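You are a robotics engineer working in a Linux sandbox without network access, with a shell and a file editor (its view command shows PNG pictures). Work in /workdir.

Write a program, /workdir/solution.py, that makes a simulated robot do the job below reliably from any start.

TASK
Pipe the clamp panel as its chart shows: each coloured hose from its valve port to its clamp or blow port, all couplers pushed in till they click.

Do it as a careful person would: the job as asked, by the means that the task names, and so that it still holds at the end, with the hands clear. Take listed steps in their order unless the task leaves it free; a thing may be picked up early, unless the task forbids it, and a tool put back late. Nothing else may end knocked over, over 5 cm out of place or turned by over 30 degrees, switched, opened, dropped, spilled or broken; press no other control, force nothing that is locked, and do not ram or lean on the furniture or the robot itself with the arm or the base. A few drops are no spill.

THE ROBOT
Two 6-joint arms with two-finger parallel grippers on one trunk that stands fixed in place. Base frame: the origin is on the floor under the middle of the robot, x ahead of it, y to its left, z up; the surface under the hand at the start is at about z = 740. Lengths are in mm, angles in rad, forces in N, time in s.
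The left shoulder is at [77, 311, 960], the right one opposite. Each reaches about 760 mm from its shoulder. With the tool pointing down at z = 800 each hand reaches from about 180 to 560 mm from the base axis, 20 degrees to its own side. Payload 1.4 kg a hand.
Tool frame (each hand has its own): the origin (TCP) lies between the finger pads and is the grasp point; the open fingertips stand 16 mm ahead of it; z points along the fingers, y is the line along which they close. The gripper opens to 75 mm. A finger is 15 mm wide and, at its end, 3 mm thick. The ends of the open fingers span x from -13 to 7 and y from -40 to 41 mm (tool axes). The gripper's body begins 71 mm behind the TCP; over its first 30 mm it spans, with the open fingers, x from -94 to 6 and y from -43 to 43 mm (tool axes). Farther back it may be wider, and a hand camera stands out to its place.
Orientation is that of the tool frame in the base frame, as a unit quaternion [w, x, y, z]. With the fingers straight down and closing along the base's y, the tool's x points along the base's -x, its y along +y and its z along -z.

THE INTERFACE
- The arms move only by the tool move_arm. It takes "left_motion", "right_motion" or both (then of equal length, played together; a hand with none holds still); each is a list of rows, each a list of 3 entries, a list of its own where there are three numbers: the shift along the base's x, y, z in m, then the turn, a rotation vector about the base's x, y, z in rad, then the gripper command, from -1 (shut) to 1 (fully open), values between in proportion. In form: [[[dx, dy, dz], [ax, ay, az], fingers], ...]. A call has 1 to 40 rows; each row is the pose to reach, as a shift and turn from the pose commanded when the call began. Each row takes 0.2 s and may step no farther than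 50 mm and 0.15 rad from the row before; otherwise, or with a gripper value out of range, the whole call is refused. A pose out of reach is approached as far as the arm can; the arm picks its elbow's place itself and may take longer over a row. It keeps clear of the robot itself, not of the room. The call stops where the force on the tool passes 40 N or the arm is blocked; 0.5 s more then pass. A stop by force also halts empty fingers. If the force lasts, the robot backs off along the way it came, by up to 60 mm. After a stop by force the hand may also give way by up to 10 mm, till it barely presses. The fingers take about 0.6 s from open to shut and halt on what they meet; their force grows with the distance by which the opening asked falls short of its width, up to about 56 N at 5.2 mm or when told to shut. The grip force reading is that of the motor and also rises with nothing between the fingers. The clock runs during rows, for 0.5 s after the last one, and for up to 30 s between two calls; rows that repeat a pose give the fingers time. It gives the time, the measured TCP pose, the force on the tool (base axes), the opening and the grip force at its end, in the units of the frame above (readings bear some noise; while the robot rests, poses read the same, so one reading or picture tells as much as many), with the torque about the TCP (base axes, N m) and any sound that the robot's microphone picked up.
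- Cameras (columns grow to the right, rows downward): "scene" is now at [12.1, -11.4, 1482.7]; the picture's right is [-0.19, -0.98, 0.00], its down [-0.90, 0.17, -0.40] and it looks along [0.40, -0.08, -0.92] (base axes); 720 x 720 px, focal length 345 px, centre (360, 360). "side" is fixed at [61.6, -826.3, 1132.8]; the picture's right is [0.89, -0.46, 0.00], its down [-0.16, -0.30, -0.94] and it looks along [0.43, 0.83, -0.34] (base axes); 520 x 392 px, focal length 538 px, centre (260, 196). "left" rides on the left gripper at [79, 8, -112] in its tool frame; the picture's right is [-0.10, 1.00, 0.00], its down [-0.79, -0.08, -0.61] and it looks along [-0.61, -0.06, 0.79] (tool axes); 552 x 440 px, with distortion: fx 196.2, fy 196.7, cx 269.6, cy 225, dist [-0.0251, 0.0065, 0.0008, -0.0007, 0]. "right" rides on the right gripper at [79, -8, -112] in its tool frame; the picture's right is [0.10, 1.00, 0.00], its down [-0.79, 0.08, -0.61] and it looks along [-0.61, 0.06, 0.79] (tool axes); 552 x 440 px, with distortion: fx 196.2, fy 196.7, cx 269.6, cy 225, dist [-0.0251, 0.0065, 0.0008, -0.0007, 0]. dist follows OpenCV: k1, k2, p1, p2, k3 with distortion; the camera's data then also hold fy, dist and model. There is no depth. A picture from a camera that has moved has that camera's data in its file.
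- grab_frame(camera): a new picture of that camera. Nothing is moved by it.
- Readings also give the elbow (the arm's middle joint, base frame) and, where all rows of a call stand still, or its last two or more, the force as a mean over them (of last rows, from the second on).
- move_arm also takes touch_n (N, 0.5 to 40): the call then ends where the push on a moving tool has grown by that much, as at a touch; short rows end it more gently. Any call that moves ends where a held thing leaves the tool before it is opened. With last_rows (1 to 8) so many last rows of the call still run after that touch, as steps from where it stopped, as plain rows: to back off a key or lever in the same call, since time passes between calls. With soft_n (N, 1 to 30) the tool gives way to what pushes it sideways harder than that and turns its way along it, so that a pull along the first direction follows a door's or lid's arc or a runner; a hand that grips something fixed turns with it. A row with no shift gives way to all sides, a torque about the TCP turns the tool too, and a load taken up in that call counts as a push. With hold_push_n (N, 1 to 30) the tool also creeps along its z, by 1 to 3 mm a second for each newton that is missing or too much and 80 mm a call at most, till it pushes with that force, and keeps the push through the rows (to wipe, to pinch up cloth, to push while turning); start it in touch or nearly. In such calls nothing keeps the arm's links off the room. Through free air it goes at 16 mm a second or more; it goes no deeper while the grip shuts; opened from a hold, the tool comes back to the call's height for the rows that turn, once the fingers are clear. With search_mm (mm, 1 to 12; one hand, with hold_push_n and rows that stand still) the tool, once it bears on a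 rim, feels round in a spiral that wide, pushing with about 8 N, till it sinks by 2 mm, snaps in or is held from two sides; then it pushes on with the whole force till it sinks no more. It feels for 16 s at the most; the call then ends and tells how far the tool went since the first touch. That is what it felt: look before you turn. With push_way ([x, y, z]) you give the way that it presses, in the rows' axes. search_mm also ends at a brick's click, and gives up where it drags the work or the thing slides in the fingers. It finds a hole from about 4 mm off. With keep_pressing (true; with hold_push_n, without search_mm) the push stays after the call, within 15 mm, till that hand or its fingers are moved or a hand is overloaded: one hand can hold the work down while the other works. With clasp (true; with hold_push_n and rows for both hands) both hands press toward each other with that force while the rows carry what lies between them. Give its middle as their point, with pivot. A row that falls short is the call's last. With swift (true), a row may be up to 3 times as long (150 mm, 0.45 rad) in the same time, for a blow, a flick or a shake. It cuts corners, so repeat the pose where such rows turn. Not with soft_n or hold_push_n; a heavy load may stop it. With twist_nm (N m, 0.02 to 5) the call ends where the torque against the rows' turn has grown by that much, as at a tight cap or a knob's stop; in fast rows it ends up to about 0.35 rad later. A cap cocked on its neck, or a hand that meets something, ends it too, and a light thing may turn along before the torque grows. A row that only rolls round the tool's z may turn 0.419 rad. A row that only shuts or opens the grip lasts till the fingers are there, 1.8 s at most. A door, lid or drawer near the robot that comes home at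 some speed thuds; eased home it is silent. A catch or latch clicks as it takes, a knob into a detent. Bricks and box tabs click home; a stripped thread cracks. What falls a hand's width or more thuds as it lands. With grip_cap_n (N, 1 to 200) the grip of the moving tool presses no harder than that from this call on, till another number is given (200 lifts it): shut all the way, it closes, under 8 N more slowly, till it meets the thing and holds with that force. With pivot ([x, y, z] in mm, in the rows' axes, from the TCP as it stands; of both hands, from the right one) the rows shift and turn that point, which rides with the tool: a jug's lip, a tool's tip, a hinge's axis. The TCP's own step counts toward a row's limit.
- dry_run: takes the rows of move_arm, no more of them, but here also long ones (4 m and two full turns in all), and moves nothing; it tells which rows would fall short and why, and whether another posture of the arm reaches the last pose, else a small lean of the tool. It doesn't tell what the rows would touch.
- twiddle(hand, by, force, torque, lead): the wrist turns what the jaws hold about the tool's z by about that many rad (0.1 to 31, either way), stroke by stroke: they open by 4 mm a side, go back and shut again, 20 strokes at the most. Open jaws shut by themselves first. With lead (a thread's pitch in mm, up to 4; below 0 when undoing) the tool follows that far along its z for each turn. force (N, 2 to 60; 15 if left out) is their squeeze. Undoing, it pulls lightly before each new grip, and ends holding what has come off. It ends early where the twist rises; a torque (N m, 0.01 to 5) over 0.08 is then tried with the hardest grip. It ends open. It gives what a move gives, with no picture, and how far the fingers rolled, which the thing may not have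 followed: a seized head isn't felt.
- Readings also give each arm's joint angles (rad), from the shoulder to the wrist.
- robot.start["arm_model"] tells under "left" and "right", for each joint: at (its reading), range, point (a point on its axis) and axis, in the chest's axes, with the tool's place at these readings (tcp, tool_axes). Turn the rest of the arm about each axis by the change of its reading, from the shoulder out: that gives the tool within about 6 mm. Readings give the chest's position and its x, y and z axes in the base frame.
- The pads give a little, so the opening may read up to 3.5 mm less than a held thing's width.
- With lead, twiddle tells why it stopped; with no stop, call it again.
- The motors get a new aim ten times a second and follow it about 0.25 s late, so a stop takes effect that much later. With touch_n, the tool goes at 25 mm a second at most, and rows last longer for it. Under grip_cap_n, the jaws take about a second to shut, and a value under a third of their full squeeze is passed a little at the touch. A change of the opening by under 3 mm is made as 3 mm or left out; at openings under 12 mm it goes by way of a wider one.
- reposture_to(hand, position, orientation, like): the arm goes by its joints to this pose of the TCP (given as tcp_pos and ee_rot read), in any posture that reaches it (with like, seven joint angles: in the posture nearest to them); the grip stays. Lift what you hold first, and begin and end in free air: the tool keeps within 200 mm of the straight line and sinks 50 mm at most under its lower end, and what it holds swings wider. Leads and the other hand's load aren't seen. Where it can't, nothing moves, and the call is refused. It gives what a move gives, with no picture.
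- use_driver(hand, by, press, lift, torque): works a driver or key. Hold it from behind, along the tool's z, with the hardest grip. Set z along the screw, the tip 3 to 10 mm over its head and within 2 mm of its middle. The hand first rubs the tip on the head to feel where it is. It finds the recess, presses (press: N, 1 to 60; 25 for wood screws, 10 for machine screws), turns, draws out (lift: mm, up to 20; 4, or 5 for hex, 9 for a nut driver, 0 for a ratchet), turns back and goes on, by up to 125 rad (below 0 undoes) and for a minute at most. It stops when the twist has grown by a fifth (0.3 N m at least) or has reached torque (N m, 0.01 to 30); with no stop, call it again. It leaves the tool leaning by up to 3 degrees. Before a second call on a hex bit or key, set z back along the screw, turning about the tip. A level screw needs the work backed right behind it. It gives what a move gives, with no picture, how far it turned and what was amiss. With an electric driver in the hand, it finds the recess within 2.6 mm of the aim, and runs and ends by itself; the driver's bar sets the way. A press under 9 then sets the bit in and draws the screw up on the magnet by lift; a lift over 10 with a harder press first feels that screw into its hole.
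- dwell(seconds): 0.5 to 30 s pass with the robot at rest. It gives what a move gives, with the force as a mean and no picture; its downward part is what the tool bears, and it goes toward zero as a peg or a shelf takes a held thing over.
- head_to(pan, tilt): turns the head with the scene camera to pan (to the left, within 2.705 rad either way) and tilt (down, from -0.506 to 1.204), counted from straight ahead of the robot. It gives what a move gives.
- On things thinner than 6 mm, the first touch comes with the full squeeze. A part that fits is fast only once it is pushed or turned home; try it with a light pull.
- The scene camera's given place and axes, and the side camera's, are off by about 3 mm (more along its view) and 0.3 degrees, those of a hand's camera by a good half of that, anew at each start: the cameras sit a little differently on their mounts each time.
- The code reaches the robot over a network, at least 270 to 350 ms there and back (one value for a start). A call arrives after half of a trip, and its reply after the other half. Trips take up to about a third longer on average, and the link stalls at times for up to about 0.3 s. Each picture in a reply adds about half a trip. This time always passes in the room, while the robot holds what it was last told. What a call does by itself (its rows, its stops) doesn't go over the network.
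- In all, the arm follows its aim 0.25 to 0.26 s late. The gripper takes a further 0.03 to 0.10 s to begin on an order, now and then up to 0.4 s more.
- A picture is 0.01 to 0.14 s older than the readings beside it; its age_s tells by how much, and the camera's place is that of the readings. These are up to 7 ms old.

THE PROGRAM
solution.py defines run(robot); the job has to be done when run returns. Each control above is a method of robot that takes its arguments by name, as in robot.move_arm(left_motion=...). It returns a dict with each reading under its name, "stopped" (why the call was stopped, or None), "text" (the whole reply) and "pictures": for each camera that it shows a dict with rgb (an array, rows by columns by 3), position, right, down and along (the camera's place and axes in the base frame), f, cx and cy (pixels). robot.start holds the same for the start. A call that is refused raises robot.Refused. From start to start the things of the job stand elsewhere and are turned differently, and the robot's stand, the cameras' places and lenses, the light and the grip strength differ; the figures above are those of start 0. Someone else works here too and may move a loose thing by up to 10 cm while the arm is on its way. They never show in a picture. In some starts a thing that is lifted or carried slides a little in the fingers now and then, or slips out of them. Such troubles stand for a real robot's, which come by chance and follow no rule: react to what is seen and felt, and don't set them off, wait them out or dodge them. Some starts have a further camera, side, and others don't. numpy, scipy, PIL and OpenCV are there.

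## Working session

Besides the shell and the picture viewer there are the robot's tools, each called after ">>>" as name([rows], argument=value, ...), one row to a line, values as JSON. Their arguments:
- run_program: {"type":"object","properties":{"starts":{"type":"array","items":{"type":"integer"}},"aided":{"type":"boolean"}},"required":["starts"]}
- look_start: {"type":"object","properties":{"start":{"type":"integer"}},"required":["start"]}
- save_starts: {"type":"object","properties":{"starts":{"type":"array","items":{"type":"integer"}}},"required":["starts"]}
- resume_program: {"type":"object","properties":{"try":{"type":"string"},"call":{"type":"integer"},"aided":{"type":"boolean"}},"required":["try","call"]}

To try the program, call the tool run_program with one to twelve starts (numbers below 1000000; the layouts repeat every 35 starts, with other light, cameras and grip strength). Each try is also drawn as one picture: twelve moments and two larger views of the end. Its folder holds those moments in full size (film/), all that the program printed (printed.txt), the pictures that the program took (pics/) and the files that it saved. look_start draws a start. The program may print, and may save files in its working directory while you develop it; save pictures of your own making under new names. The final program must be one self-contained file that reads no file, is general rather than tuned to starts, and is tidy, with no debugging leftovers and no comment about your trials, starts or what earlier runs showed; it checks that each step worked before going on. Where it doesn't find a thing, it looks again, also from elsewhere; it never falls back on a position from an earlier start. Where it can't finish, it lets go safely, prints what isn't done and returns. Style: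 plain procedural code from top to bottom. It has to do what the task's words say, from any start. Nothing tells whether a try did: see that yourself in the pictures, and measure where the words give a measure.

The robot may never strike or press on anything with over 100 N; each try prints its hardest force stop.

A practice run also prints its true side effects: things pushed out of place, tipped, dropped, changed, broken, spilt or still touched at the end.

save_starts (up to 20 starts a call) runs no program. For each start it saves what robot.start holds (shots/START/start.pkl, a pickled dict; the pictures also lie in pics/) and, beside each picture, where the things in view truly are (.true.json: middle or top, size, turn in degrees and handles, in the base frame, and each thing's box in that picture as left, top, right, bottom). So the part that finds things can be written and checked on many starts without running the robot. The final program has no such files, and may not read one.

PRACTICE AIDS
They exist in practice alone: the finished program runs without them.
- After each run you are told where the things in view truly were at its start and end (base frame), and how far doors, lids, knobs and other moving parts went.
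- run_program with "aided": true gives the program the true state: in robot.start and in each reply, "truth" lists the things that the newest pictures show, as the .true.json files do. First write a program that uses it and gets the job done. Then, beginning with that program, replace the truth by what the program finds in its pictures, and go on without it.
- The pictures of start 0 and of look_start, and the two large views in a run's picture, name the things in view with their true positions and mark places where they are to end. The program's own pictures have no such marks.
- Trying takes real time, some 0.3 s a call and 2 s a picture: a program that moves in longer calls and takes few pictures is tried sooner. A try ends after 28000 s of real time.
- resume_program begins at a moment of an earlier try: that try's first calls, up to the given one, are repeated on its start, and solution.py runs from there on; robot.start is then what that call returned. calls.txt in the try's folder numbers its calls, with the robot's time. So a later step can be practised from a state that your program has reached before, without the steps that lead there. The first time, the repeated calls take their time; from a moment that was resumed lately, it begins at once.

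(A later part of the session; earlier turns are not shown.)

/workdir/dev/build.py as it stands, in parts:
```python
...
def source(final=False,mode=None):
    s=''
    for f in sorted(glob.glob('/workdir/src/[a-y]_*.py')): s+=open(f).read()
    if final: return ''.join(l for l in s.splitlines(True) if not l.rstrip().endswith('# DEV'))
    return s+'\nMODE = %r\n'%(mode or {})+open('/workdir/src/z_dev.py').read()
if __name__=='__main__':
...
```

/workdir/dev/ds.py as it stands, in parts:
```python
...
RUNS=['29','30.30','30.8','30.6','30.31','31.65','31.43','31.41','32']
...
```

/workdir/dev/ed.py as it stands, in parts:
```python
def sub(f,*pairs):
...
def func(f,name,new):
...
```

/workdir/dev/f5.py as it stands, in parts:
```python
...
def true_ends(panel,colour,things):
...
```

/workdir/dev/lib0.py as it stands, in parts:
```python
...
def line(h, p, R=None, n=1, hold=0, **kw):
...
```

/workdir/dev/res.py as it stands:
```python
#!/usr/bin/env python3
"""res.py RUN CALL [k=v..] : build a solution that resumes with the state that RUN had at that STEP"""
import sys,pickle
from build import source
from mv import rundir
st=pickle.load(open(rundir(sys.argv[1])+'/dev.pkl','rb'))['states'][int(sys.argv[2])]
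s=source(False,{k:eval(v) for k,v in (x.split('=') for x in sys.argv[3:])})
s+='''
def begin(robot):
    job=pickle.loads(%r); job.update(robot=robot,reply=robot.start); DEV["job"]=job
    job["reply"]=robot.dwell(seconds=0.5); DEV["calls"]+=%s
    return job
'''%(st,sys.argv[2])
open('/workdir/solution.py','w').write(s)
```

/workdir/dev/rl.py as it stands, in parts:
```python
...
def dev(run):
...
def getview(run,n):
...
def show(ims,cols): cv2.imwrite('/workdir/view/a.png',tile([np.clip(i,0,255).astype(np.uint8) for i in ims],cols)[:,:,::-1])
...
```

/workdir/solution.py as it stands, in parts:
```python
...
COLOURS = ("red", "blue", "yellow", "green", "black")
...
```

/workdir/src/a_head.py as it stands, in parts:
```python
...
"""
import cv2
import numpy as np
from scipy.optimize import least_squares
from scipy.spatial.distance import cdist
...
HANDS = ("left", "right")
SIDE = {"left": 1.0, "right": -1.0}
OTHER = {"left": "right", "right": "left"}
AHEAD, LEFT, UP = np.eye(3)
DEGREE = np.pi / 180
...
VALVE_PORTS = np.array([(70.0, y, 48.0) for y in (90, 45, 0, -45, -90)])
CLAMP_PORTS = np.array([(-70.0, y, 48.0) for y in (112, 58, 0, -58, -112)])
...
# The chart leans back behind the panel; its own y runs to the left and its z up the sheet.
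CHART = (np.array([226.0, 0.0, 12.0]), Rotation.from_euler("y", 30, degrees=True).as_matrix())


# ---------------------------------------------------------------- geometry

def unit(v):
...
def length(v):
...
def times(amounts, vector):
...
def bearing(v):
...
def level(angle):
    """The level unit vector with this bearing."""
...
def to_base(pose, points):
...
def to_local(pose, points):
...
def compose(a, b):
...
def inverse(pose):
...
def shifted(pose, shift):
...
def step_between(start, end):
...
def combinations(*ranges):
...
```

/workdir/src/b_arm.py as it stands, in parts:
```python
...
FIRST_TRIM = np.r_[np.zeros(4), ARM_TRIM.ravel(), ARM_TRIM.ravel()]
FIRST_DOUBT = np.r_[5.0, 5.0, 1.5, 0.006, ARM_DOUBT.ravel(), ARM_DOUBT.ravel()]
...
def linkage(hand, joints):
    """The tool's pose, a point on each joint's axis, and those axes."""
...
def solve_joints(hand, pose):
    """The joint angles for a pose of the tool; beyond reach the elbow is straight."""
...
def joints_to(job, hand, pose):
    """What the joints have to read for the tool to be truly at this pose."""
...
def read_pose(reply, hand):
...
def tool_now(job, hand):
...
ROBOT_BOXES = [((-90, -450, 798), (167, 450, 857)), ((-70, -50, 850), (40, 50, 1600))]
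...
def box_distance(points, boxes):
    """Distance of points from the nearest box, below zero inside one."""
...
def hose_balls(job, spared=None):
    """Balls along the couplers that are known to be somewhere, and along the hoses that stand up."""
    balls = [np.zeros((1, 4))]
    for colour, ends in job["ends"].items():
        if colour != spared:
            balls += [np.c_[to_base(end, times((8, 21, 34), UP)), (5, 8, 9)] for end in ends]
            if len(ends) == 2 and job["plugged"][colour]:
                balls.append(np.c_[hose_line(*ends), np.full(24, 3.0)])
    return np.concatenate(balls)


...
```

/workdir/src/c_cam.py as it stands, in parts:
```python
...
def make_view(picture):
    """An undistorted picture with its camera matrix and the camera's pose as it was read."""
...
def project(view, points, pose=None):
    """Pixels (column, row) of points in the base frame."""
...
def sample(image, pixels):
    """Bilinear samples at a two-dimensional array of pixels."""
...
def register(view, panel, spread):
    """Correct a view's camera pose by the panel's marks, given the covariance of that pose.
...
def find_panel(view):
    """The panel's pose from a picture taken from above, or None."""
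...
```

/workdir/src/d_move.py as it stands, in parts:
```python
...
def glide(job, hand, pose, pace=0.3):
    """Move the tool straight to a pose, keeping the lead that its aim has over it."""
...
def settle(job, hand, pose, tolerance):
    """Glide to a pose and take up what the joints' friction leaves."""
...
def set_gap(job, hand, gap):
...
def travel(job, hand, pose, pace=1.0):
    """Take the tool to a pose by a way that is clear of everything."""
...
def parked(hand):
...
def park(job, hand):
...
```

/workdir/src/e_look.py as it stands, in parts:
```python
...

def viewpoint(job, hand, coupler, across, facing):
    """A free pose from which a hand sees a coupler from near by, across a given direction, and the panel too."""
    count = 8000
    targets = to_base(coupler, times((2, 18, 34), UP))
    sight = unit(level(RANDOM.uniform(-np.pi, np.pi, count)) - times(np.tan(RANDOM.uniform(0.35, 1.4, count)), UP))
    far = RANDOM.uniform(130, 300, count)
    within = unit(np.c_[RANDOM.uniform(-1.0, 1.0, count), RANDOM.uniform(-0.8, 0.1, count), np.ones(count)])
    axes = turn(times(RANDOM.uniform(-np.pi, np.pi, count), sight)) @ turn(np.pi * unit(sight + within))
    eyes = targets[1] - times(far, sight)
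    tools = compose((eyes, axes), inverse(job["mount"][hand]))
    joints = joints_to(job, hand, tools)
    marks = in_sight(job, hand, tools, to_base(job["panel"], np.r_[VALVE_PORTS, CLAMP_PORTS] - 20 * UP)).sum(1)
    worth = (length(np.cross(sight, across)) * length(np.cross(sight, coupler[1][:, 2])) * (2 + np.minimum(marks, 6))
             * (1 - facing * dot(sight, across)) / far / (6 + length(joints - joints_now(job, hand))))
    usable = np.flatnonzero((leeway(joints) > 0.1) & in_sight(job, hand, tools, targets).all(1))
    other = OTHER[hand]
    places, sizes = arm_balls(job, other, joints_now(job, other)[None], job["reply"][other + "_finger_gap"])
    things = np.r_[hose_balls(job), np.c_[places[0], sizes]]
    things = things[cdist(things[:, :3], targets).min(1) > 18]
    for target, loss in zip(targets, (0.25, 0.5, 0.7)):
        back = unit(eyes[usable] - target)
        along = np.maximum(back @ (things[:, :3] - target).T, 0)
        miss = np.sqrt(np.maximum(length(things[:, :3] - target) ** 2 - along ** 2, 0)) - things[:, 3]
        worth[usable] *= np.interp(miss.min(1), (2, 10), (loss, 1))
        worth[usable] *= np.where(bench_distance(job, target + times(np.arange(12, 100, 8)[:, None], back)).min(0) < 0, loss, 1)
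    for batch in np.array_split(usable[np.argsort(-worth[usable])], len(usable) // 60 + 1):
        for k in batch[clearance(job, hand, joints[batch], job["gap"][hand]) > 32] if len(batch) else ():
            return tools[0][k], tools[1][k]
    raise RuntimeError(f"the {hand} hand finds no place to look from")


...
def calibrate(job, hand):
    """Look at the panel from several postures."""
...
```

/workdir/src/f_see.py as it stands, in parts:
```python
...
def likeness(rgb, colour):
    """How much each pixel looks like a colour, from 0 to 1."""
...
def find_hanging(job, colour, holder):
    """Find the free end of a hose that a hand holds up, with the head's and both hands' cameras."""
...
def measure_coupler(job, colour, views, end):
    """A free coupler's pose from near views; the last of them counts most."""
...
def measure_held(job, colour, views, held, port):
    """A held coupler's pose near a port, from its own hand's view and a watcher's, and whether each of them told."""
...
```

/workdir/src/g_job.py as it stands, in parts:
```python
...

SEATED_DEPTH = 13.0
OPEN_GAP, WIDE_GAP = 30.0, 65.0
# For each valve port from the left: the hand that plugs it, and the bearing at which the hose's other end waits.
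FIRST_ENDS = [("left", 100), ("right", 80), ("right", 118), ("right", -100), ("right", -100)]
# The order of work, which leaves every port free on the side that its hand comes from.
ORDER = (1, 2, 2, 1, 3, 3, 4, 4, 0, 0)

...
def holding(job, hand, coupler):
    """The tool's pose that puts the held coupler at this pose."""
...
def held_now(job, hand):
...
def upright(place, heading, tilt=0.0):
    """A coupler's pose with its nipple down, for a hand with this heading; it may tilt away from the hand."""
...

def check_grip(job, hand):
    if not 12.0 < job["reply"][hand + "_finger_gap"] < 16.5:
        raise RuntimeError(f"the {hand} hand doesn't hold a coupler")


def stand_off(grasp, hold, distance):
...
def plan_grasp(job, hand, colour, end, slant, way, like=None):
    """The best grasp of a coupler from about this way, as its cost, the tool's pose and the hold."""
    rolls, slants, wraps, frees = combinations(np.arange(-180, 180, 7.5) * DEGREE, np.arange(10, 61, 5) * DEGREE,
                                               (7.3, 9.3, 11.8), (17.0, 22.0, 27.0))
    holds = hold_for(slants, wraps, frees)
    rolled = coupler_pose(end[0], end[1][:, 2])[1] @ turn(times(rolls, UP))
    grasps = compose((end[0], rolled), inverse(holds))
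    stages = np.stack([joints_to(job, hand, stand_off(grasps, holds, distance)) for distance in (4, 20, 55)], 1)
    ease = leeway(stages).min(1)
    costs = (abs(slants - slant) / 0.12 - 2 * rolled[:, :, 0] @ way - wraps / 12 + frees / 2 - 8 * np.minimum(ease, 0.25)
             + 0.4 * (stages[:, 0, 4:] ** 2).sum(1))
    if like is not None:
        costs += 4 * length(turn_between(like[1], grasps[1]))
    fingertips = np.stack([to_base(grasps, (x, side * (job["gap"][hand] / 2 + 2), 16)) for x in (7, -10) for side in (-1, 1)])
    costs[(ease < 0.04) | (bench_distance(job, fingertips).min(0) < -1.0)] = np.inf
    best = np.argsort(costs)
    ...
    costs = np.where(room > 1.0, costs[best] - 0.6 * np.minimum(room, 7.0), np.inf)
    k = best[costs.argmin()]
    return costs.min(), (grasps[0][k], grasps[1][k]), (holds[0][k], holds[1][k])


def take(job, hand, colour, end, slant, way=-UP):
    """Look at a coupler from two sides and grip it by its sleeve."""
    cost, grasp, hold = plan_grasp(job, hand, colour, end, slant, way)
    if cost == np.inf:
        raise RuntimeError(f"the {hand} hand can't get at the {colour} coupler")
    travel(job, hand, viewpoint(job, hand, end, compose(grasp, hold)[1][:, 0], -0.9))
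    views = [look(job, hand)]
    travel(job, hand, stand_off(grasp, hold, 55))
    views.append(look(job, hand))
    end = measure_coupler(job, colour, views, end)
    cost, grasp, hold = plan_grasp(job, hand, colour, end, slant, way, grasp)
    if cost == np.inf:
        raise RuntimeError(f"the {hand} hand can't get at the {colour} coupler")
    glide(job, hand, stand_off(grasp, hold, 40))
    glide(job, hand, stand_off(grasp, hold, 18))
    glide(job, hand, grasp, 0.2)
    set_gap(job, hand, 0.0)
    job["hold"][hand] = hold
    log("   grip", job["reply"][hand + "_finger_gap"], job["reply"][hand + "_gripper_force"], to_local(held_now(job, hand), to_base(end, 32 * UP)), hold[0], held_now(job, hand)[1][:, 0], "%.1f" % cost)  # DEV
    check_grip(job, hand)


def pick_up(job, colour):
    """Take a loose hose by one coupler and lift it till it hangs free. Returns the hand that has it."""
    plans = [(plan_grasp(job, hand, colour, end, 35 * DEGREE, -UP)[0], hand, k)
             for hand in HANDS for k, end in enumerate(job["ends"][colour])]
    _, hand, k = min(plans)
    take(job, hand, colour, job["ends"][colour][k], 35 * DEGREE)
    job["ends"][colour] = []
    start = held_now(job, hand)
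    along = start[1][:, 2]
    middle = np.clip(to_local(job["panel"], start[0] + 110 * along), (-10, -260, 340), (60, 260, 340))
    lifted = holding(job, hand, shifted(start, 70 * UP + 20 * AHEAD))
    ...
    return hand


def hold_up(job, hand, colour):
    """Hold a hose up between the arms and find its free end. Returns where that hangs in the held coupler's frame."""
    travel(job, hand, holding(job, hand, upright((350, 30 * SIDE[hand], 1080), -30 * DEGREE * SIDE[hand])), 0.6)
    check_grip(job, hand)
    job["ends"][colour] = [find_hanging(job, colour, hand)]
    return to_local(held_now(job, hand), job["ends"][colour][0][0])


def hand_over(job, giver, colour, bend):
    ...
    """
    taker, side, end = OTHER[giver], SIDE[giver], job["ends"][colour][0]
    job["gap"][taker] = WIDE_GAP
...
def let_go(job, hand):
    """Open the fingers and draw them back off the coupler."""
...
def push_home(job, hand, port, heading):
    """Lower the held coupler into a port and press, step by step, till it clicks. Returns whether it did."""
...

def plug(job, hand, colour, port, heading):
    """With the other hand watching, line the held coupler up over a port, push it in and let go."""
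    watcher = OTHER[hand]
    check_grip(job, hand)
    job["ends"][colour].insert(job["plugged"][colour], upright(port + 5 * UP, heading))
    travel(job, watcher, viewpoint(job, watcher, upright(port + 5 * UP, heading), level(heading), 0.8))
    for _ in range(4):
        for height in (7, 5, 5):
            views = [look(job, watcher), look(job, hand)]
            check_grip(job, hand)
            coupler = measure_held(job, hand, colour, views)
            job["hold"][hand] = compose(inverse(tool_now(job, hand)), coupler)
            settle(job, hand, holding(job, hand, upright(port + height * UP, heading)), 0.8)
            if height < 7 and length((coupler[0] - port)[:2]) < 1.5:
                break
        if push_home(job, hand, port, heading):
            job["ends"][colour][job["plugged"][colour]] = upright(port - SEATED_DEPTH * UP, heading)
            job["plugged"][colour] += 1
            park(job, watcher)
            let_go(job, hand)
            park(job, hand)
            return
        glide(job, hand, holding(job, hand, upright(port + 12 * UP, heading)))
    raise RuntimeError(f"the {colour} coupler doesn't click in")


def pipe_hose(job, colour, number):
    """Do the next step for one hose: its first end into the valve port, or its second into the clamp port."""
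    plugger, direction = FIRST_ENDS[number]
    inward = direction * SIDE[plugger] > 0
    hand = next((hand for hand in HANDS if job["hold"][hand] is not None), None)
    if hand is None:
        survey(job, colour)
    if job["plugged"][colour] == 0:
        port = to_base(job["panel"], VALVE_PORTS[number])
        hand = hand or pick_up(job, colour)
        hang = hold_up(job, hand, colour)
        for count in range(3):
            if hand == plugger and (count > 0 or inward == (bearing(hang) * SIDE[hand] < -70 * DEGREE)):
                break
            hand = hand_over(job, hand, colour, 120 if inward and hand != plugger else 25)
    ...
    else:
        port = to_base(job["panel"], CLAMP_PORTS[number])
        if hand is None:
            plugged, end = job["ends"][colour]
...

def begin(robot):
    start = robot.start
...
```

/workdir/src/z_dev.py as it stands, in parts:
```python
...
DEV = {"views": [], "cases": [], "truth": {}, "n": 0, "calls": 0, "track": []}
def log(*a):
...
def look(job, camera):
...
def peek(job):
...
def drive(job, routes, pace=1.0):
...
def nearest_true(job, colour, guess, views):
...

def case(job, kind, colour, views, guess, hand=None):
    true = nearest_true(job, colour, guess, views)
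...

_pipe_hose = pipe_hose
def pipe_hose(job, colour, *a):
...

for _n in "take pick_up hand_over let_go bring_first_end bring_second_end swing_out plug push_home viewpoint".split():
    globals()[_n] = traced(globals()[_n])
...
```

View /workdir/view/a.png

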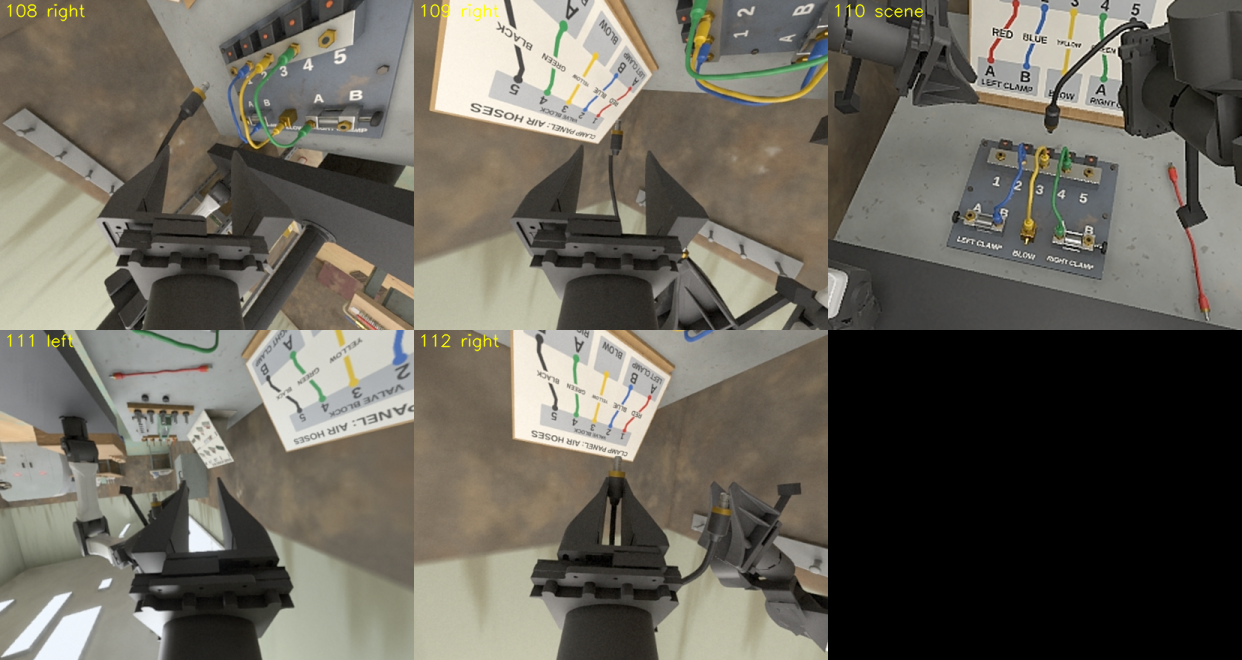

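```bash
cd /workdir/dev; cat lg; python3 - <<'E'
from f5 import *
for r in RUNS:
    C=dev(r)['cases']; panel=dev(r)['state']['panel']; o=[]
    for a,b in zip(C,C[1:]):
        if a['kind']=='hang' and b['kind']=='free':
            P=[]
            for k in a['views']+b['views']:
                E=true_ends(panel,a['colour'],dev(r)['views'][k-1]['truth']); e=min(E,key=lambda e:length(e[0]-b['true'][0])); P.append(length(to_base(e,20*UP)-to_base(b['true'],20*UP)))
            o.append('%d %s'%(b['views'][0],np.round(P).astype(int)))
    print(r,*o,sep=' | ')
for r,k in(('29',10),('29',11),('31.43',108),('31.43',109)):
    v=dev(r)['views'][k-1]; s=step_between(v['expected'],v['pose']); print(s[:3],np.degrees(s[3:]),v.get('dbg') and (v['dbg'][2].sum(),v['dbg'][3]))
E
```

```text
#!/bin/bash
# lg RUN[.START] [tail]
d=$(cd /workdir/dev; python3 -c "from mv import rundir; print(rundir('$1'))")
grep -v "look .*True\|^  *File\|^    \|viewpoint\|case survey" $d/log.txt | sed 's/array//g' | cut -c1-220 | tail -${2:-100}
29 | 10 [ 4  4  4 17  0] | 40 [0 0 0 0 0] | 80 [0 0 0 0 0] | 85 [1 1 1 0 0] | 117 [0 0 0 0 0]
30.30
30.8 | 43 [0 0 0 0 0]
30.6 | 41 [0 0 0 0 0] | 67 [0 0 0 0 0] | 100 [0 0 0 0 0] | 105 [1 1 1 0 1]
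30.31 | 43 [0 0 0 0 0] | 71 [0 0 0 0 0] | 99 [0 0 0 0 0] | 104 [1 1 1 0 0] | 109 [0 0 0 0 0]
31.65 | 21 [0 0 0 0 0] | 80 [0 0 0 0 0] | 110 [0 0 0 0 0]
31.43 | 21 [0 0 0 0 0] | 78 [0 0 0 0 0] | 108 [ 2  2  2 27  0]
31.41 | 21 [0 0 0 0 0] | 76 [0 0 0 0 0] | 108 [0 0 0 0 6] | 138 [0 0 0 0 0]
32 | 28 [0 0 0 0 0]
[ 0.5 -0.4  0.1] [-0.  -0.3 -0.1] (np.int64(18), 23)
[0. 0. 0.] [0. 0. 0.] None
[0.6 0.9 0.8] [ 0.1 -0.3  0.1] (np.int64(15), 28)
[ 0.2  0.1 -0.1] [-0.1 -0.1  0. ] (np.int64(4), 10)
```

```bash
cd /workdir/dev; python3 - <<'E'
from ds import *
ims=[]
for r in ('30.8','31.65','31.43'):
    v=getview(r,12); panel=dev(r)['state']['panel']
    Z,Y=np.meshgrid(np.arange(320,0,-1.),np.arange(225,-225,-1.),indexing='ij')
    im=sample(v['rgb'],project(v,to_base(compose(panel,CHART),np.stack([0*Y,Y,Z],-1)))).astype(np.uint8)
    for z in range(0,320,50): cv2.putText(im,'-%d'%z,(0,324-z),0,.35,(255,0,255))
    for y in range(-200,201,50): cv2.line(im,(225-y,310),(225-y,320),(255,0,255))
    for c in COLOURS:
        L=cv2.GaussianBlur(likeness(im.astype(np.float32),c),(0,0),4)
        for lo,hi in((90,130),(215,248)):
            i,j=np.unravel_index(L[lo:hi,30:420].argmax(),(hi-lo,390)); print(c,225-30-j,320-lo-i,end=' | ')
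    print(); ims.append(im)
show(ims,3)
E
```

```text
red 115 206 | red 160 91 | blue 56 206 | blue 82 90 | yellow -1 205 | yellow -1 91 | green -59 206 | green -84 90 | black -117 207 | black -162 88 | 
red 117 206 | red 162 91 | blue 59 206 | blue 83 90 | yellow 1 206 | yellow 1 91 | green -57 206 | green -82 90 | black -115 207 | black -161 90 | 
red 115 205 | red 160 90 | blue 57 206 | blue 82 90 | yellow -1 205 | yellow -1 91 | green -59 206 | green -84 90 | black -117 207 | black -162 90 | 
```

View /workdir/view/a.png

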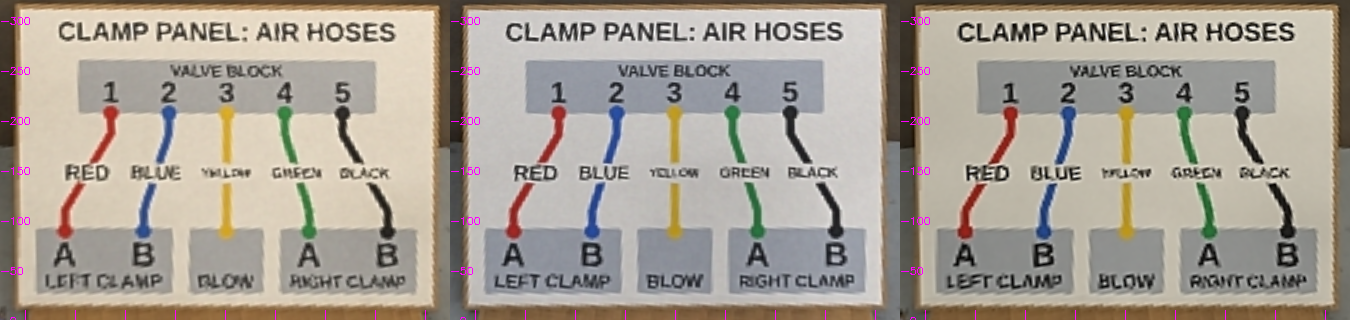

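```bash
cd /workdir/dev; grep -H "left the tool" ../runs/0{29,3}*/log.txt | grep TROUBLE | cut -c1-200; python3 - <<'E'
from ds import *
for r in RUNS:
    for h in HANDS:
        T=[step_between(linkage(h,t[3])[0],linkage(h,t[2])[0])*(1,1,1,57.3,57.3,57.3) for t in dev(r)['track'] if t[0]==h]
        print(r,h[0],*[np.median(x,0) for x in np.array_split(np.array(T),4)[::3]])
E
```

```text
../runs/029_start12/log.txt: 655.0 c318 TROUBLE stopped in row 5 (left hand): the held thing left the tool; the commanded pose is now the measured one
../runs/030_start30/log.txt: 162.7 c75 TROUBLE stopped in row 7 (left hand): the held thing left the tool; the commanded pose is now the measured one
../runs/031_start43/log.txt: 782.1 c384 TROUBLE stopped in row 3 (right hand): the held thing left the tool; the commanded pose is now the measured one
29 l [ 0.1  0.4 -0.2  0.1  0.1  0. ] [-1.2 -0.4 -0.3 -0.1  0.1 -0.1]
29 r [ 0.1  0.6  0.8  0.2 -0.1  0. ] [-1.2 -0.7  1.   0.   0.2 -0.1]
30.30 l [ 0.4 -0.   0.8  0.1 -0.1  0.2] [ 0.2 -0.7 -0.1 -0.1 -0.2  0.2]
30.30 r [ 0.3  0.6  0.2  0.2 -0.2  0. ] [ 1.6 -5.5 -6.4 -2.4 -0.9  0.3]
30.8 l [ 0.2 -0.1  0.4 -0.1  0.   0. ] [ 0.2  0.7 -0.2  0.2  0.1  0.1]
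30.8 r [ 0.2  0.4 -0.1  0.   0.1  0. ] [ 0.2 -0.1  0.6  0.  -0.1 -0.1]
30.6 l [ 0.  -0.6 -0.1 -0.1 -0.1 -0. ] [ 0.8 -0.4  0.2 -0.2 -0.1 -0. ]
30.6 r [ 0.3  0.   0.1  0.1 -0.1  0.1] [-0.4 -0.1 -0.1  0.1  0.1  0. ]
30.31 l [-0.1 -0.   0.3  0.  -0.  -0.1] [ 0.  -0.  -0.3  0.1 -0.1 -0. ]
30.31 r [ 0.1  0.5  0.1  0.1  0.  -0. ] [-0.   1.2  0.1  0.1  0.2 -0.1]
31.65 l [-0.3 -0.2  0.  -0.1 -0.   0. ] [-0.6 -0.3  0.   0.   0.1  0.1]
31.65 r [0.4 0.4 0.5 0.1 0.1 0.1] [ 0.4 -0.1  0.4  0.2 -0.1  0.1]
31.43 l [-0.3  0.1  1.  -0.   0.   0.1] [-0.6  0.2 -0.   0.1  0.1  0.2]
31.43 r [ 0.3  0.5  0.2  0.2 -0.1  0. ] [-0.3 -0.2  0.6  0.2  0.  -0.1]
31.41 l [ 0.1 -0.3  0.2 -0.1 -0.   0. ] [ 0.3  0.4  0.2 -0.1 -0.1 -0. ]
31.41 r [ 0.1  0.4  0.2  0.1 -0.1  0. ] [-0.3  0.2 -0.1  0.1 -0.   0.1]
32 l [-0.1 -0.8  0.7 -0.2 -0.1  0.1] [-1.1 -0.9  0.7  0.   0.2 -0.1]
32 r [ 0.5  0.1 -0.1 -0.1 -0.1 -0. ] [-0.6 -0.1 -0.4  0.1  0.1  0. ]
```

```bash
cd /workdir/runs; grep -h "text \[" */log.txt | cut -c1-330 | sort | uniq | head -12; grep -h "TROUBLE" 0[23]*/log.txt | cut -c13-150 | sed 's/^[0-9 ]*//' | sort | uniq -c | sort -rn | head -20; ../dev/lg 30.30 40 | cut -c1-140 | tail -32
```

```text
  78.7 c38    text ['right hand out of reach, approached as far as the arm can: row 13 (row 13: joint 4 at its end (1 is at the shoulder); short by 4.0 mm and 0.035 rad)']
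  80.1 c39    text ['left hand out of reach, approached as far as the arm can: row 10 (row 10: joint 4 at its end (1 is at the shoulder); short by 9.0 mm and 0.07 rad)']
 112.3 c29    text ['right hand out of reach, approached as far as the arm can: row 26 (row 26: joint 4 at its end (1 is at the shoulder); short by 3.0 mm and 0.087 rad)']
 121.3 c32    text ['right hand out of reach, approached as far as the arm can: row 3 (row 3: joint 4 at its end (1 is at the shoulder); short by 6.0 mm and 0.087 rad)']
 191.7 c31    text ['right hand out of reach, approached as far as the arm can: row 17 (row 17: joint 4 at its end (1 is at the shoulder); short by 3.0 mm and 0.052 rad)']
 193.5 c91    text ['stops so far: 1, the hardest at 40 N']
 259.9 c124    text ['right hand out of reach, approached as far as the arm can: row 10 (row 10: joint 4 at its end (1 is at the shoulder); short by 3.0 mm and 0.035 rad)']
 283.0 c132    text ['right hand out of reach, approached as far as the arm can: row 4 (row 4: the arm would meet the other arm; short by 5.0 mm and 0.035 rad)']
 284.8 c133    text ['left hand out of reach, approached as far as the arm can: row 17 (row 17: the arm would meet the other arm; short by 15.0 mm and 0.0 rad)', 'the right forearm leant on something, up to 13 N']
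 763.2 c367    text ["right hand out of reach, approached as far as the arm can: row 1 (row 1: the arm can't take that pose from this posture; short by 0.0 mm and 0.07 rad)"]
      8 TROUBLE the right hand can't get at the green coupler
      8 TROUBLE the left hand doesn't hold a coupler
      6 TROUBLE the right hand can't get at the black coupler
      5 TROUBLE the right hand doesn't hold a coupler
      2 TROUBLE the left hand can't get at the blue coupler
      2 TROUBLE a pose was out of reach
      1 TROUBLE stopped in row 5 (right hand): the held thing left the tool; the commanded pose is now the measured one
      1 TROUBLE stopped in row 5 (left hand): the held thing left the tool; the commanded pose is now the measured one
      1 TROUBLE stopped in row 3 (right hand): the held thing left the tool; the commanded pose is now the measured one
      1 ROUBLE stopped in row 7 (left hand): the held thing left the tool; the commanded pose is now the measured one
      1 ROUBLE stopped in row 19 (left hand): the force on the tool passed its limit at 40 N (the readings are from after the stop); the commanded
 107.6 c49    case held yellow true-guess [0.9 0.6 0.3] [ 0.1 -1.7]
 112.9 c53    case held yellow true-guess [-0.6  0.2 -1. ] [ 0.9 -1.8]
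 116.0 c54 push_home right
 117.9 c55    push 1 reached 1.6 [-0.8 -0.6] true (([ 0. ,  0. , -1.5]), 3) F [2.8, -0.9, 0.3]
 120.1 c56    push 8 reached 6.9 [-1.3 -2.3] true (([-1. , -0. , -6.5]), 3) F [-2.3, -0.2, 7.8]
 122.2 c57    push 14 reached 8.3 [-1.9 -2.3] true (([-1. , -0. , -8.5]), 3) F [-1.7, 0.5, 17.4]
 122.2 c58    ! snap None
 124.1 c58    push 18 reached 10.6 [-1.7 -3.2] true (([ -1. ,  -0. , -11.5]), 3) F [-0.3, 1.6, 23.0]
 131.5 c60 let_go right
 141.1 c63 STEP yellow 1
 141.1 c66 survey yellow [(([70. ,  0. , 33.5]), ([0., 0., 1.])), (([ 70.9, 196.4,   0.6]), ([-0. , -0.6,  0.8]))]
 141.1 c66 take left yellow
 152.3 c70    look 28 left False 3/10 [0. 0. 0.] [0. 0. 0.]
 152.3 c70    case free yellow true-guess [0. 0. 0.] [-0. -0.]
 160.5 c74    grip 14.4 49.8 [-0.3 -1.2 31.7] [18.9  0.  28.2] [ 0.2 -0.8 -0.5] -1.1
 160.5 c74 bring_second_end left yellow
 160.5 c74 second -106.0 [0.]
 160.5 c75    ! None stopped in row 7 (left hand): the held thing left the tool; the commanded pose is now the measured one
 162.7 c75 TROUBLE stopped in row 7 (left hand): the held thing left the tool; the commanded pose is now the measured one
 162.7 c75 let_go left
 171.2 c78 STEP yellow 1
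 171.2 c81 survey yellow [(([70. ,  0. , 33.5]), ([0., 0., 1.])), (([ 76.8, 215.8,   1.6]), ([-0. , -0.7,  0.7]))]
 171.2 c81 take left yellow
 182.4 c85    look 33 left False None [0. 0. 0.] [0. 0. 0.]
 182.4 c85    case free yellow true-guess [0. 0. 0.] [-0. -0.]
 190.7 c89    grip 14.8 49.7 [ 0.2  0.1 32.4] [18.9  0.  28.2] [ 0.2 -0.7 -0.7] -1.2
 190.7 c89 bring_second_end left yellow
 190.7 c89 second -106.0 [0.]
 193.5 c91    ! None stopped in row 19 (left hand): the force on the tool passed its limit at 40 N (the readings are from after the stop); t
 193.5 c91    text ['stops so far: 1, the hardest at 40 N']
 198.4 c91 TROUBLE stopped in row 19 (left hand): the force on the tool passed its limit at 40 N (the readings are from after the stop); the
 198.4 c94 survey red [(([ 226. , -240.2,    8. ]), ([-1., -0.,  0.])), (([ -94. , -250.8,    8. ]), ([1., 0., 0.]))]
```

```bash
cd /workdir; cat > solution.py <<'E'
def show(tag, r):
    print(tag, r["right_tcp_pos"], r["left_tcp_pos"], r["stopped"], [l for l in r["text"].split("\n") if not l.startswith(("left_", "right_", "chest", "head", "clock"))])
def run(robot):
    show("start", dict(robot.start, stopped=None, text=""))
    row = lambda x, z: [[x, 0, z], [0, 0, 0], 1]
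    show("a", robot.move_arm(right_motion=[row(0.04 * k, 0) for k in list(range(1, 12)) + list(range(10, 2, -1))]))
    show("b", robot.move_arm(right_motion=[row(0, 0)] * 3))
    show("c", robot.move_arm(right_motion=[row(0.04 * k, 0) for k in range(1, 10)]))
    show("d", robot.move_arm(right_motion=[row(-0.04 * k, 0) for k in range(1, 6)] + [row(-0.2, 0)]))
    open("missing-file")
E
```

```text
(no output)
```

>>> run_program(starts=[8], aided=true)

```text
start 8: the program crashed; ended at 6 s after 4 calls; force stops 0; side effects: none; picture: runs/033_start8/film.png
truly, at the start (base frame, mm): red air hose middle [348.0, -211.0, 745.0]; red coupler middle [482.0, -169.0, 748.0], turned -74.0 degrees; red coupler middle [213.0, -246.0, 748.0], turned -74.0 degrees; blue air hose middle [434.0, 331.0, 745.0]; blue coupler middle [574.0, 319.0, 748.0], turned -94.0 degrees; blue coupler middle [294.0, 328.0, 748.0], turned -89.0 degrees; yellow air hose middle [345.0, -108.0, 745.0]; yellow coupler middle [485.0, -100.0, 748.0], turned -89.0 degrees; yellow coupler middle [205.0, -107.0, 748.0], turned -89.0 degrees; green air hose middle [393.0, 396.0, 745.0]; green coupler middle [533.0, 398.0, 748.0], turned -88.0 degrees; green coupler middle [253.0, 386.0, 748.0], turned -88.0 degrees; black air hose middle [334.0, 262.0, 748.0]; black coupler middle [464.0, 211.0, 756.0], turned -111.0 degrees; black coupler middle [201.0, 304.0, 748.0], turned -110.0 degrees; black knurled nut middle [290.0, -355.0, 748.0], turned -90.0 degrees
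truly, at the end (base frame, mm): red air hose middle [348.0, -211.0, 745.0]; red coupler middle [482.0, -169.0, 748.0], turned -74.0 degrees; red coupler middle [213.0, -246.0, 748.0], turned -74.0 degrees; blue air hose middle [434.0, 331.0, 745.0]; blue coupler middle [574.0, 319.0, 748.0], turned -94.0 degrees; blue coupler middle [294.0, 328.0, 748.0], turned -89.0 degrees; yellow air hose middle [345.0, -108.0, 745.0]; yellow coupler middle [485.0, -100.0, 748.0], turned -89.0 degrees; yellow coupler middle [205.0, -107.0, 748.0], turned -89.0 degrees; green air hose middle [393.0, 396.0, 745.0]; green coupler middle [533.0, 398.0, 748.0], turned -88.0 degrees; green coupler middle [253.0, 386.0, 748.0], turned -88.0 degrees; black air hose middle [334.0, 262.0, 748.0]; black coupler middle [464.0, 211.0, 756.0], turned -111.0 degrees; black coupler middle [201.0, 304.0, 748.0], turned -110.0 degrees; black knurled nut middle [290.0, -355.0, 748.0], turned -90.0 degrees
start [271.9, -21.5, 974.3] [317.2, 281.2, 1001.3] None ['']
a [355.8, -22.3, 973.6] [317.3, 281.3, 1001.3] None ['right hand out of reach, approached as far as the arm can: row 3 (row 3: joint 4 at its end (1 is at the shoulder); short by 37.0 mm and 0.0 rad)', "right joints allow a turn about the tool's z of: [1.396, 0.0]"]
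b [355.8, -22.3, 973.6] [317.3, 281.3, 1001.3] None ["right joints allow a turn about the tool's z of: [1.396, 0.0]"]
c [359.7, -22.1, 971.8] [317.3, 281.3, 1001.3] None ['right hand out of reach, approached as far as the arm can: row 1 (row 1: joint 4 at its end (1 is at the shoulder); short by 35.0 mm and 0.0 rad)', "right joints allow a turn about the tool's z of: [1.396, 0.0]"]
d [159.2, -23.9, 971.9] [317.3, 281.3, 1001.3] None ["right joints allow a turn about the tool's z of: [0.873, -3.316]"]
Traceback (most recent call last):
  File "solution.py", line 10, in run
    open("missing-file")
    ~~~~^^^^^^^^^^^^^^^^
FileNotFoundError: [Errno 2] No such file or directory: 'missing-file'
```

```bash
cd /workdir/dev; PYTHONPATH=. python3 - <<'E'
from ed import *
sub('a_head.py','from scipy.optimize import least_squares','from scipy.optimize import least_squares, linear_sum_assignment',
'''Rotation.from_euler("y", 30, degrees=True).as_matrix())
''','''Rotation.from_euler("y", 30, degrees=True).as_matrix())
# Where its lines leave the five valve ports, and where they arrive at the five clamp and blow ports.
CHART_LINE_ENDS = np.array([[(0, y, 198) for y in (116, 58, 0, -58, -116)], [(0, y, 98) for y in (161, 83, 0, -83, -161)]])
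''')
sub('b_arm.py','''            if len(ends) == 2 and job["plugged"][colour]:''','''            if len(ends) == 2 and ends[0][1][2, 2] > 0.9:''')
sub('e_look.py','def viewpoint(job, hand, coupler, across, facing):','def viewpoint(job, hand, coupler, across, facing, shunned=()):',
'''    """A free pose from which a hand sees a coupler from near by, across a given direction, and the panel too."""''',
'''    """A free pose from which a hand sees a coupler from near by, across a given direction, and the panel too.

    With facing above zero it prefers to look against that direction. It keeps away from shunned camera places.
    """''',
'''    usable = np.flatnonzero(''','''    for eye in shunned:
        worth *= np.interp(length(sight - unit(targets[1] - eye)), (0.1, 0.6), (0.05, 1))
    usable = np.flatnonzero(''',
'length(np.cross(sight, coupler[1][:, 2])) * (2','length(np.cross(sight, coupler[1][:, 2])) ** 2 * (2',
'''    for batch in np.array_split(''','''    between = targets[0] + np.linspace(0.1, 0.9, 12)[:, None, None] * (eyes[usable] - targets[0])
    usable = usable[box_distance(between, ROBOT_BOXES).min(0) > 4]
    for batch in np.array_split(''',
'''0)) - things[:, 3]
''','''0)) - things[:, 3] - 0.1 * along
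''')
open('/workdir/src/f_see.py','a').write('''def read_chart(job, view):
    """The colours that the chart shows for the valve ports and for the clamp ports, each from the left, or None."""
    patch = np.stack(combinations([0], np.arange(-15, 16, 1.5), np.arange(-12, 13, 3)), -1)
    rows = []
    for line_ends in CHART_LINE_ENDS:
        pixels = project(view, to_base(compose(job["panel"], CHART), line_ends[:, None] + patch))
        shares = np.stack([sample(likeness(view["rgb"], colour), pixels).mean(1) for colour in COLOURS], 1)
        ports, picks = linear_sum_assignment(-shares)
        log("chart", picks, shares[ports, picks] * 100)  # DEV
        if shares[ports, picks].min() < 0.06:
            return None
        rows.append([COLOURS[k] for k in picks])
    return rows


''')
G='g_job.py'
sub(G,'''ORDER = (1, 2, 2, 1, 3, 3, 4, 4, 0, 0)''','''ORDER = [(1, 1), (2, 2), (1, 2), (3, 2), (4, 2), (0, 2)]''',
'''# The order of work, which leaves every port free on the side that its hand comes from.''',
'''# The order of work, as valve port and ends to have plugged; it leaves every port free on the side that its hand comes from.''')
func(G,'check_grip','''
def grips(job, hand, least=12.0):
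    return least < job["reply"][hand + "_finger_gap"] < 16.5


def check_grip(job, hand):
    if not grips(job, hand):
        raise RuntimeError(f"the {hand} hand has lost its coupler")
''')
sub(G,'''    k = best[costs.argmin()]
    return costs.min(), (grasps[0][k], grasps[1][k]), (holds[0][k], holds[1][k])''','''    k = best[costs.argmin()]
    return costs.min(), (grasps[0][k], grasps[1][k]), (holds[0][k], holds[1][k])''')
func(G,'take','''
def take(job, hand, colour, end, slant, way=-UP):
    """Look at a coupler from two sides and grip it by its sleeve."""
    def planned(coupler, like=None):
        cost, *plan = plan_grasp(job, hand, colour, coupler, slant, way, like)
        if cost == np.inf:
            raise RuntimeError(f"the {hand} hand can't get at the {colour} coupler")
        return plan

    travel(job, hand, viewpoint(job, hand, end, compose(*planned(end))[1][:, 0], -0.9, job["tried"]))
    for _ in range(3):
        views = [look(job, hand)]
        job["tried"].append(views[0]["pose"][0])
        before, end = end, measure_coupler(job, colour, views, end)
        if length(end[0] - before[0]) < 7:
            break
        job["reply"] = job["robot"].dwell(seconds=1.0)
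    grasp, hold = planned(end)
    travel(job, hand, stand_off(grasp, hold, 55))
    end = measure_coupler(job, colour, views + [look(job, hand)], end)
    grasp, hold = planned(end, grasp)
    glide(job, hand, stand_off(grasp, hold, 40))
    glide(job, hand, stand_off(grasp, hold, 18))
    job["hold"][hand] = hold
    glide(job, hand, grasp, 0.2)
    set_gap(job, hand, 0.0)
    log("   grip", job["reply"][hand + "_finger_gap"], job["reply"][hand + "_gripper_force"], to_local(held_now(job, hand), to_base(end, 32 * UP)), hold[0], held_now(job, hand)[1][:, 0])  # DEV
    if not grips(job, hand, 13.3):
        let_go(job, hand)
        raise RuntimeError(f"the {hand} hand has missed the {colour} coupler")
    job["tried"].clear()
''')
sub(G,'''    job["ends"][colour] = [find_hanging(job, colour, hand)]
    return to_local(held_now(job, hand), job["ends"][colour][0][0])''','''    job["ends"][colour] = [held_now(job, hand), find_hanging(job, colour, hand)]
    return to_local(held_now(job, hand), job["ends"][colour][1][0])''',
'''    travel(job, hand, holding(job, hand, upright((350,''','''    job["ends"][colour] = []
    travel(job, hand, holding(job, hand, upright((350,''',
'SIDE[giver], job["ends"][colour][0]','SIDE[giver], job["ends"][colour][1]')
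func(G,'plug','''
def plug(job, hand, colour, port, heading):
    """With the other hand watching, line the held coupler up over a port, push it in and let go."""
    watcher, eyes = OTHER[hand], []
    hovering = upright(port + 5 * UP, heading)
    job["ends"][colour].insert(job["plugged"][colour], hovering)

    def measured():
        check_grip(job, hand)
        views = [look(job, hand), look(job, watcher)]
        eyes.append(views[1]["pose"][0])
        coupler, told = measure_held(job, colour, views, held_now(job, hand), port)
        case(job, "held", colour, views, held_now(job, hand), hand, coupler, job["scores"], told)  # DEV
        job["hold"][hand] = compose(inverse(tool_now(job, hand)), coupler)
        return coupler[0], all(told)

    for attempt, beyond in enumerate((0, 0, 0, 2.5, -2.5, 0)):
        travel(job, watcher, viewpoint(job, watcher, hovering, level(heading), 0.8, eyes))
        if not measured()[1] and attempt < 2:
            continue
        aim = port + beyond * level(heading)
        for height in (7, 5, 5):
            settle(job, hand, holding(job, hand, upright(aim + height * UP, heading)), 0.8)
            if length((measured()[0] - aim)[:2]) < 1.5:
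                break
        settle(job, hand, holding(job, hand, upright(aim + 4 * UP, heading)), 0.8)
        if not push_home(job, hand, aim, heading):
            glide(job, hand, holding(job, hand, upright(aim + 12 * UP, heading)))
            stays_in = measured()[0][2] < port[2] - SEATED_DEPTH + 2
            if not stays_in:
                continue
        job["ends"][colour][job["plugged"][colour]] = upright(port - SEATED_DEPTH * UP, heading)
        job["plugged"][colour] += 1
        set_gap(job, hand, 22.0)
        park(job, watcher)
        let_go(job, hand)
        return park(job, hand)
    raise RuntimeError(f"the {colour} coupler doesn't click in")


def lay_down(job, hand, colour, direction):
    """Set the held coupler on the table beside the panel and let go; a plugged hose's end goes to this bearing."""
    del job["ends"][colour][job["plugged"][colour]:]
    if job["plugged"][colour]:
        place = to_local(job["panel"], job["ends"][colour][0][0]) * (1, 1, 0) + 185 * level(direction)
        place[1] = SIDE[hand] * max(abs(place[1]), 175)
        poses = [upright(to_base(job["panel"], place + height * UP), -85 * DEGREE * SIDE[hand]) for height in (80, 4)]
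        glide(job, hand, shifted(tool_now(job, hand), (poses[0][0][2] - held_now(job, hand)[0][2]) * UP))
        drive(job, {hand: [joints_to(job, hand, holding(job, hand, poses[0]))]}, 0.4)
    else:
        places = to_base(job["panel"], times(np.arange(200, 310, 10) * SIDE[hand], LEFT))
        place = places[cdist(places[:, 1:], hose_balls(job)[:, 1:3]).min(1).argmax()]
        poses = [upright(place + shift, 0.0, tilt) for shift, tilt in (((70, 0, 260), 0), ((70, 0, 90), 0), ((-30, 0, 6), 0.9))]
        travel(job, hand, holding(job, hand, poses[0]), 0.6)
    for pose in poses[1:]:
        glide(job, hand, holding(job, hand, pose))
    let_go(job, hand)
''')
sub(G,'''def pipe_hose(job, colour, number):
    """Do the next step for one hose: its first end into the valve port, or its second into the clamp port."""
    plugger, direction = FIRST_ENDS[number]
''','''def ports_of(job, colour):
    valve_colours, clamp_colours = job["chart"]
    return to_base(job["panel"], [VALVE_PORTS[valve_colours.index(colour)], CLAMP_PORTS[clamp_colours.index(colour)]])


def pipe_hose(job, colour, plugger, direction):
    """Do the next step for one hose: its first end into the valve port, or its second into the clamp port."""
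    port = ports_of(job, colour)[job["plugged"][colour]]
''','''        port = to_base(job["panel"], VALVE_PORTS[number])
''','','''        port = to_base(job["panel"], CLAMP_PORTS[number])
''','')
func(G,'begin','''
def new_job(robot):
    """All that the program knows while it works."""
    start = robot.start
    return {"robot": robot, "reply": start, "trim": FIRST_TRIM.copy(), "doubt": np.diag(FIRST_DOUBT ** 2),
            "aim": {hand: read_pose(start, hand) for hand in HANDS}, "gap": dict.fromkeys(HANDS, OPEN_GAP),
            "mount": {hand: compose(inverse(read_pose(start, hand)), make_view(start["pictures"][hand])["pose"]) for hand in HANDS},
            "hold": dict.fromkeys(HANDS), "ends": {colour: [] for colour in COLOURS}, "plugged": dict.fromkeys(COLOURS, 0),
            "tried": []}


def get_ready(job):
    """Clear the view, find the panel, read its chart and calibrate both arms."""
    drive(job, {hand: [solve_joints(hand, parked(hand))] for hand in HANDS})
    for pan, tilt in ((0.0, 1.15), (0.4, 1.0), (-0.4, 1.0), (0.0, 0.8)):
        job["reply"] = job["robot"].head_to(pan=pan, tilt=tilt)
        view = look(job, "scene")
        job["panel"] = find_panel(view)
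        job["chart"] = job["panel"] and read_chart(job, view)
        if job["chart"]:
            break
    else:
        raise RuntimeError("the panel and its chart aren't in sight")
    register(view, job["panel"], np.diag([3.0, 3.0, 5.0, 0.005, 0.005, 0.005]) ** 2)
    job["head"] = view["pose"]
    for hand in HANDS:
        calibrate(job, hand)
''')
func(G,'recover','''
def recover(job, colour, direction, afresh):
    """After a mishap, free and park the hands; one may keep its coupler, unless the hose is to be taken afresh."""
    for hand in HANDS:
        if job["hold"][hand] is not None and not grips(job, hand):
            let_go(job, hand)
    holders = sorted((hand for hand in HANDS if job["hold"][hand] is not None), key=lambda hand: -held_now(job, hand)[0][2])
    for hand in holders[1:]:
        let_go(job, hand)
    for hand in sorted(HANDS, key=lambda hand: job["hold"][hand] is not None):
        if afresh and job["hold"][hand] is not None:
            lay_down(job, hand, colour, direction * DEGREE)
        if job["hold"][hand] is None:
            park(job, hand)
            job["gap"][hand] = OPEN_GAP


def work_on(job, number, wanted):
    """Plug so many ends of the hose for one valve port, with further tries after mishaps."""
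    colour, (plugger, direction) = job["chart"][0][number], FIRST_ENDS[number]
    mishaps = while_holding = 0
    while job["plugged"][colour] < wanted and mishaps < MOST_MISHAPS:
        try:
            pipe_hose(job, colour, plugger, direction)
        except (RuntimeError, job["robot"].Refused) as mishap:
            log("TROUBLE", mishap)  # DEV
            peek(job)  # DEV
            print(f"{colour} hose: {mishap}")
            mishaps += 1
            while_holding = while_holding + 1 if any(grips(job, hand) for hand in HANDS) else 0
            for _ in range(3):
                with suppress(RuntimeError, job["robot"].Refused):
                    recover(job, colour, direction, while_holding > 1 or "click" in str(mishap) or mishaps == MOST_MISHAPS)
                    break
''')
func(G,'run','''
def run(robot):
    job = new_job(robot)
    get_ready(job)
    for number, wanted in ORDER:
        work_on(job, number, wanted)
        if job["plugged"][job["chart"][0][number]] < wanted: break  # DEV
''')
sub(G,'OPEN_GAP, WIDE_GAP = 30.0, 65.0\n','OPEN_GAP, WIDE_GAP = 30.0, 65.0\nMOST_MISHAPS = 6\n','SEATED_DEPTH = 13.0','SEATED_DEPTH = 13.7')
sub('a_head.py','import cv2\n','from contextlib import suppress\n\nimport cv2\n')
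s=open('/workdir/src/z_dev.py').read()
i=s.index('def case('); j=s.index('_pipe_hose = pipe_hose')
s=s[:i]+'''def case(job, kind, colour, views, guess, hand=None, got=None, scores=0, told=""):
    true = nearest_true(job, colour, got or guess, views)
    DEV["cases"].append(dict(kind=kind, colour=colour, views=[v["n"] for v in views], guess=guess, true=true, hand=hand, got=got, scores=scores,
                             tool=hand and tool_now(job, hand), ends={c: list(e) for c, e in job["ends"].items()}, plugged=dict(job["plugged"])))
    if got:
        at = UP * (0 if kind == "held" else 28)
        d = lambda a, b: "%s%s" % (to_local(a, to_base(b, at)) - at, np.degrees(b[1][:, 2] @ a[1])[:2].round().astype(int))
        log("   case", kind, [v["n"] for v in views], (np.array(scores) * 100).astype(int), *[int(t) for t in told], "moved", d(guess, got), "ERR", true and d(got, true))


'''+s[j:]
s=s.replace('push_home viewpoint"','push_home lay_down"')
open('/workdir/src/z_dev.py','w').write(s)
s=open('res.py').read()
s=s.replace('def begin(robot):','def get_ready(job): pass\ndef new_job(robot):')
open('res.py','w').write(s)
E
cat > ls_ <<'E'
#!/bin/bash
/workdir/dev/lg $1 3000 | grep "TROUBLE\|first \[\|STEP\|grip\|text\|Error\|lay_down\|swing" | cut -c1-130
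E
cat > lq <<'E'
#!/bin/bash
/workdir/dev/lg $1 3000 | grep -v "look \|push 1 \|push 8\|snap\|let_go\|push_home\| route\|bring_\| take \|pick_up" | sed 's/, dtype=float32//g; s/\.\([],]\)/\1/g; s/  */ /g; s/[(),]//g; s/\[ /[/g; s/^ *[0-9.]* //' | cut -c1-170 | tail -${2:-300}
E
python3 build.py peek=0
```

```text
1681 lines
```

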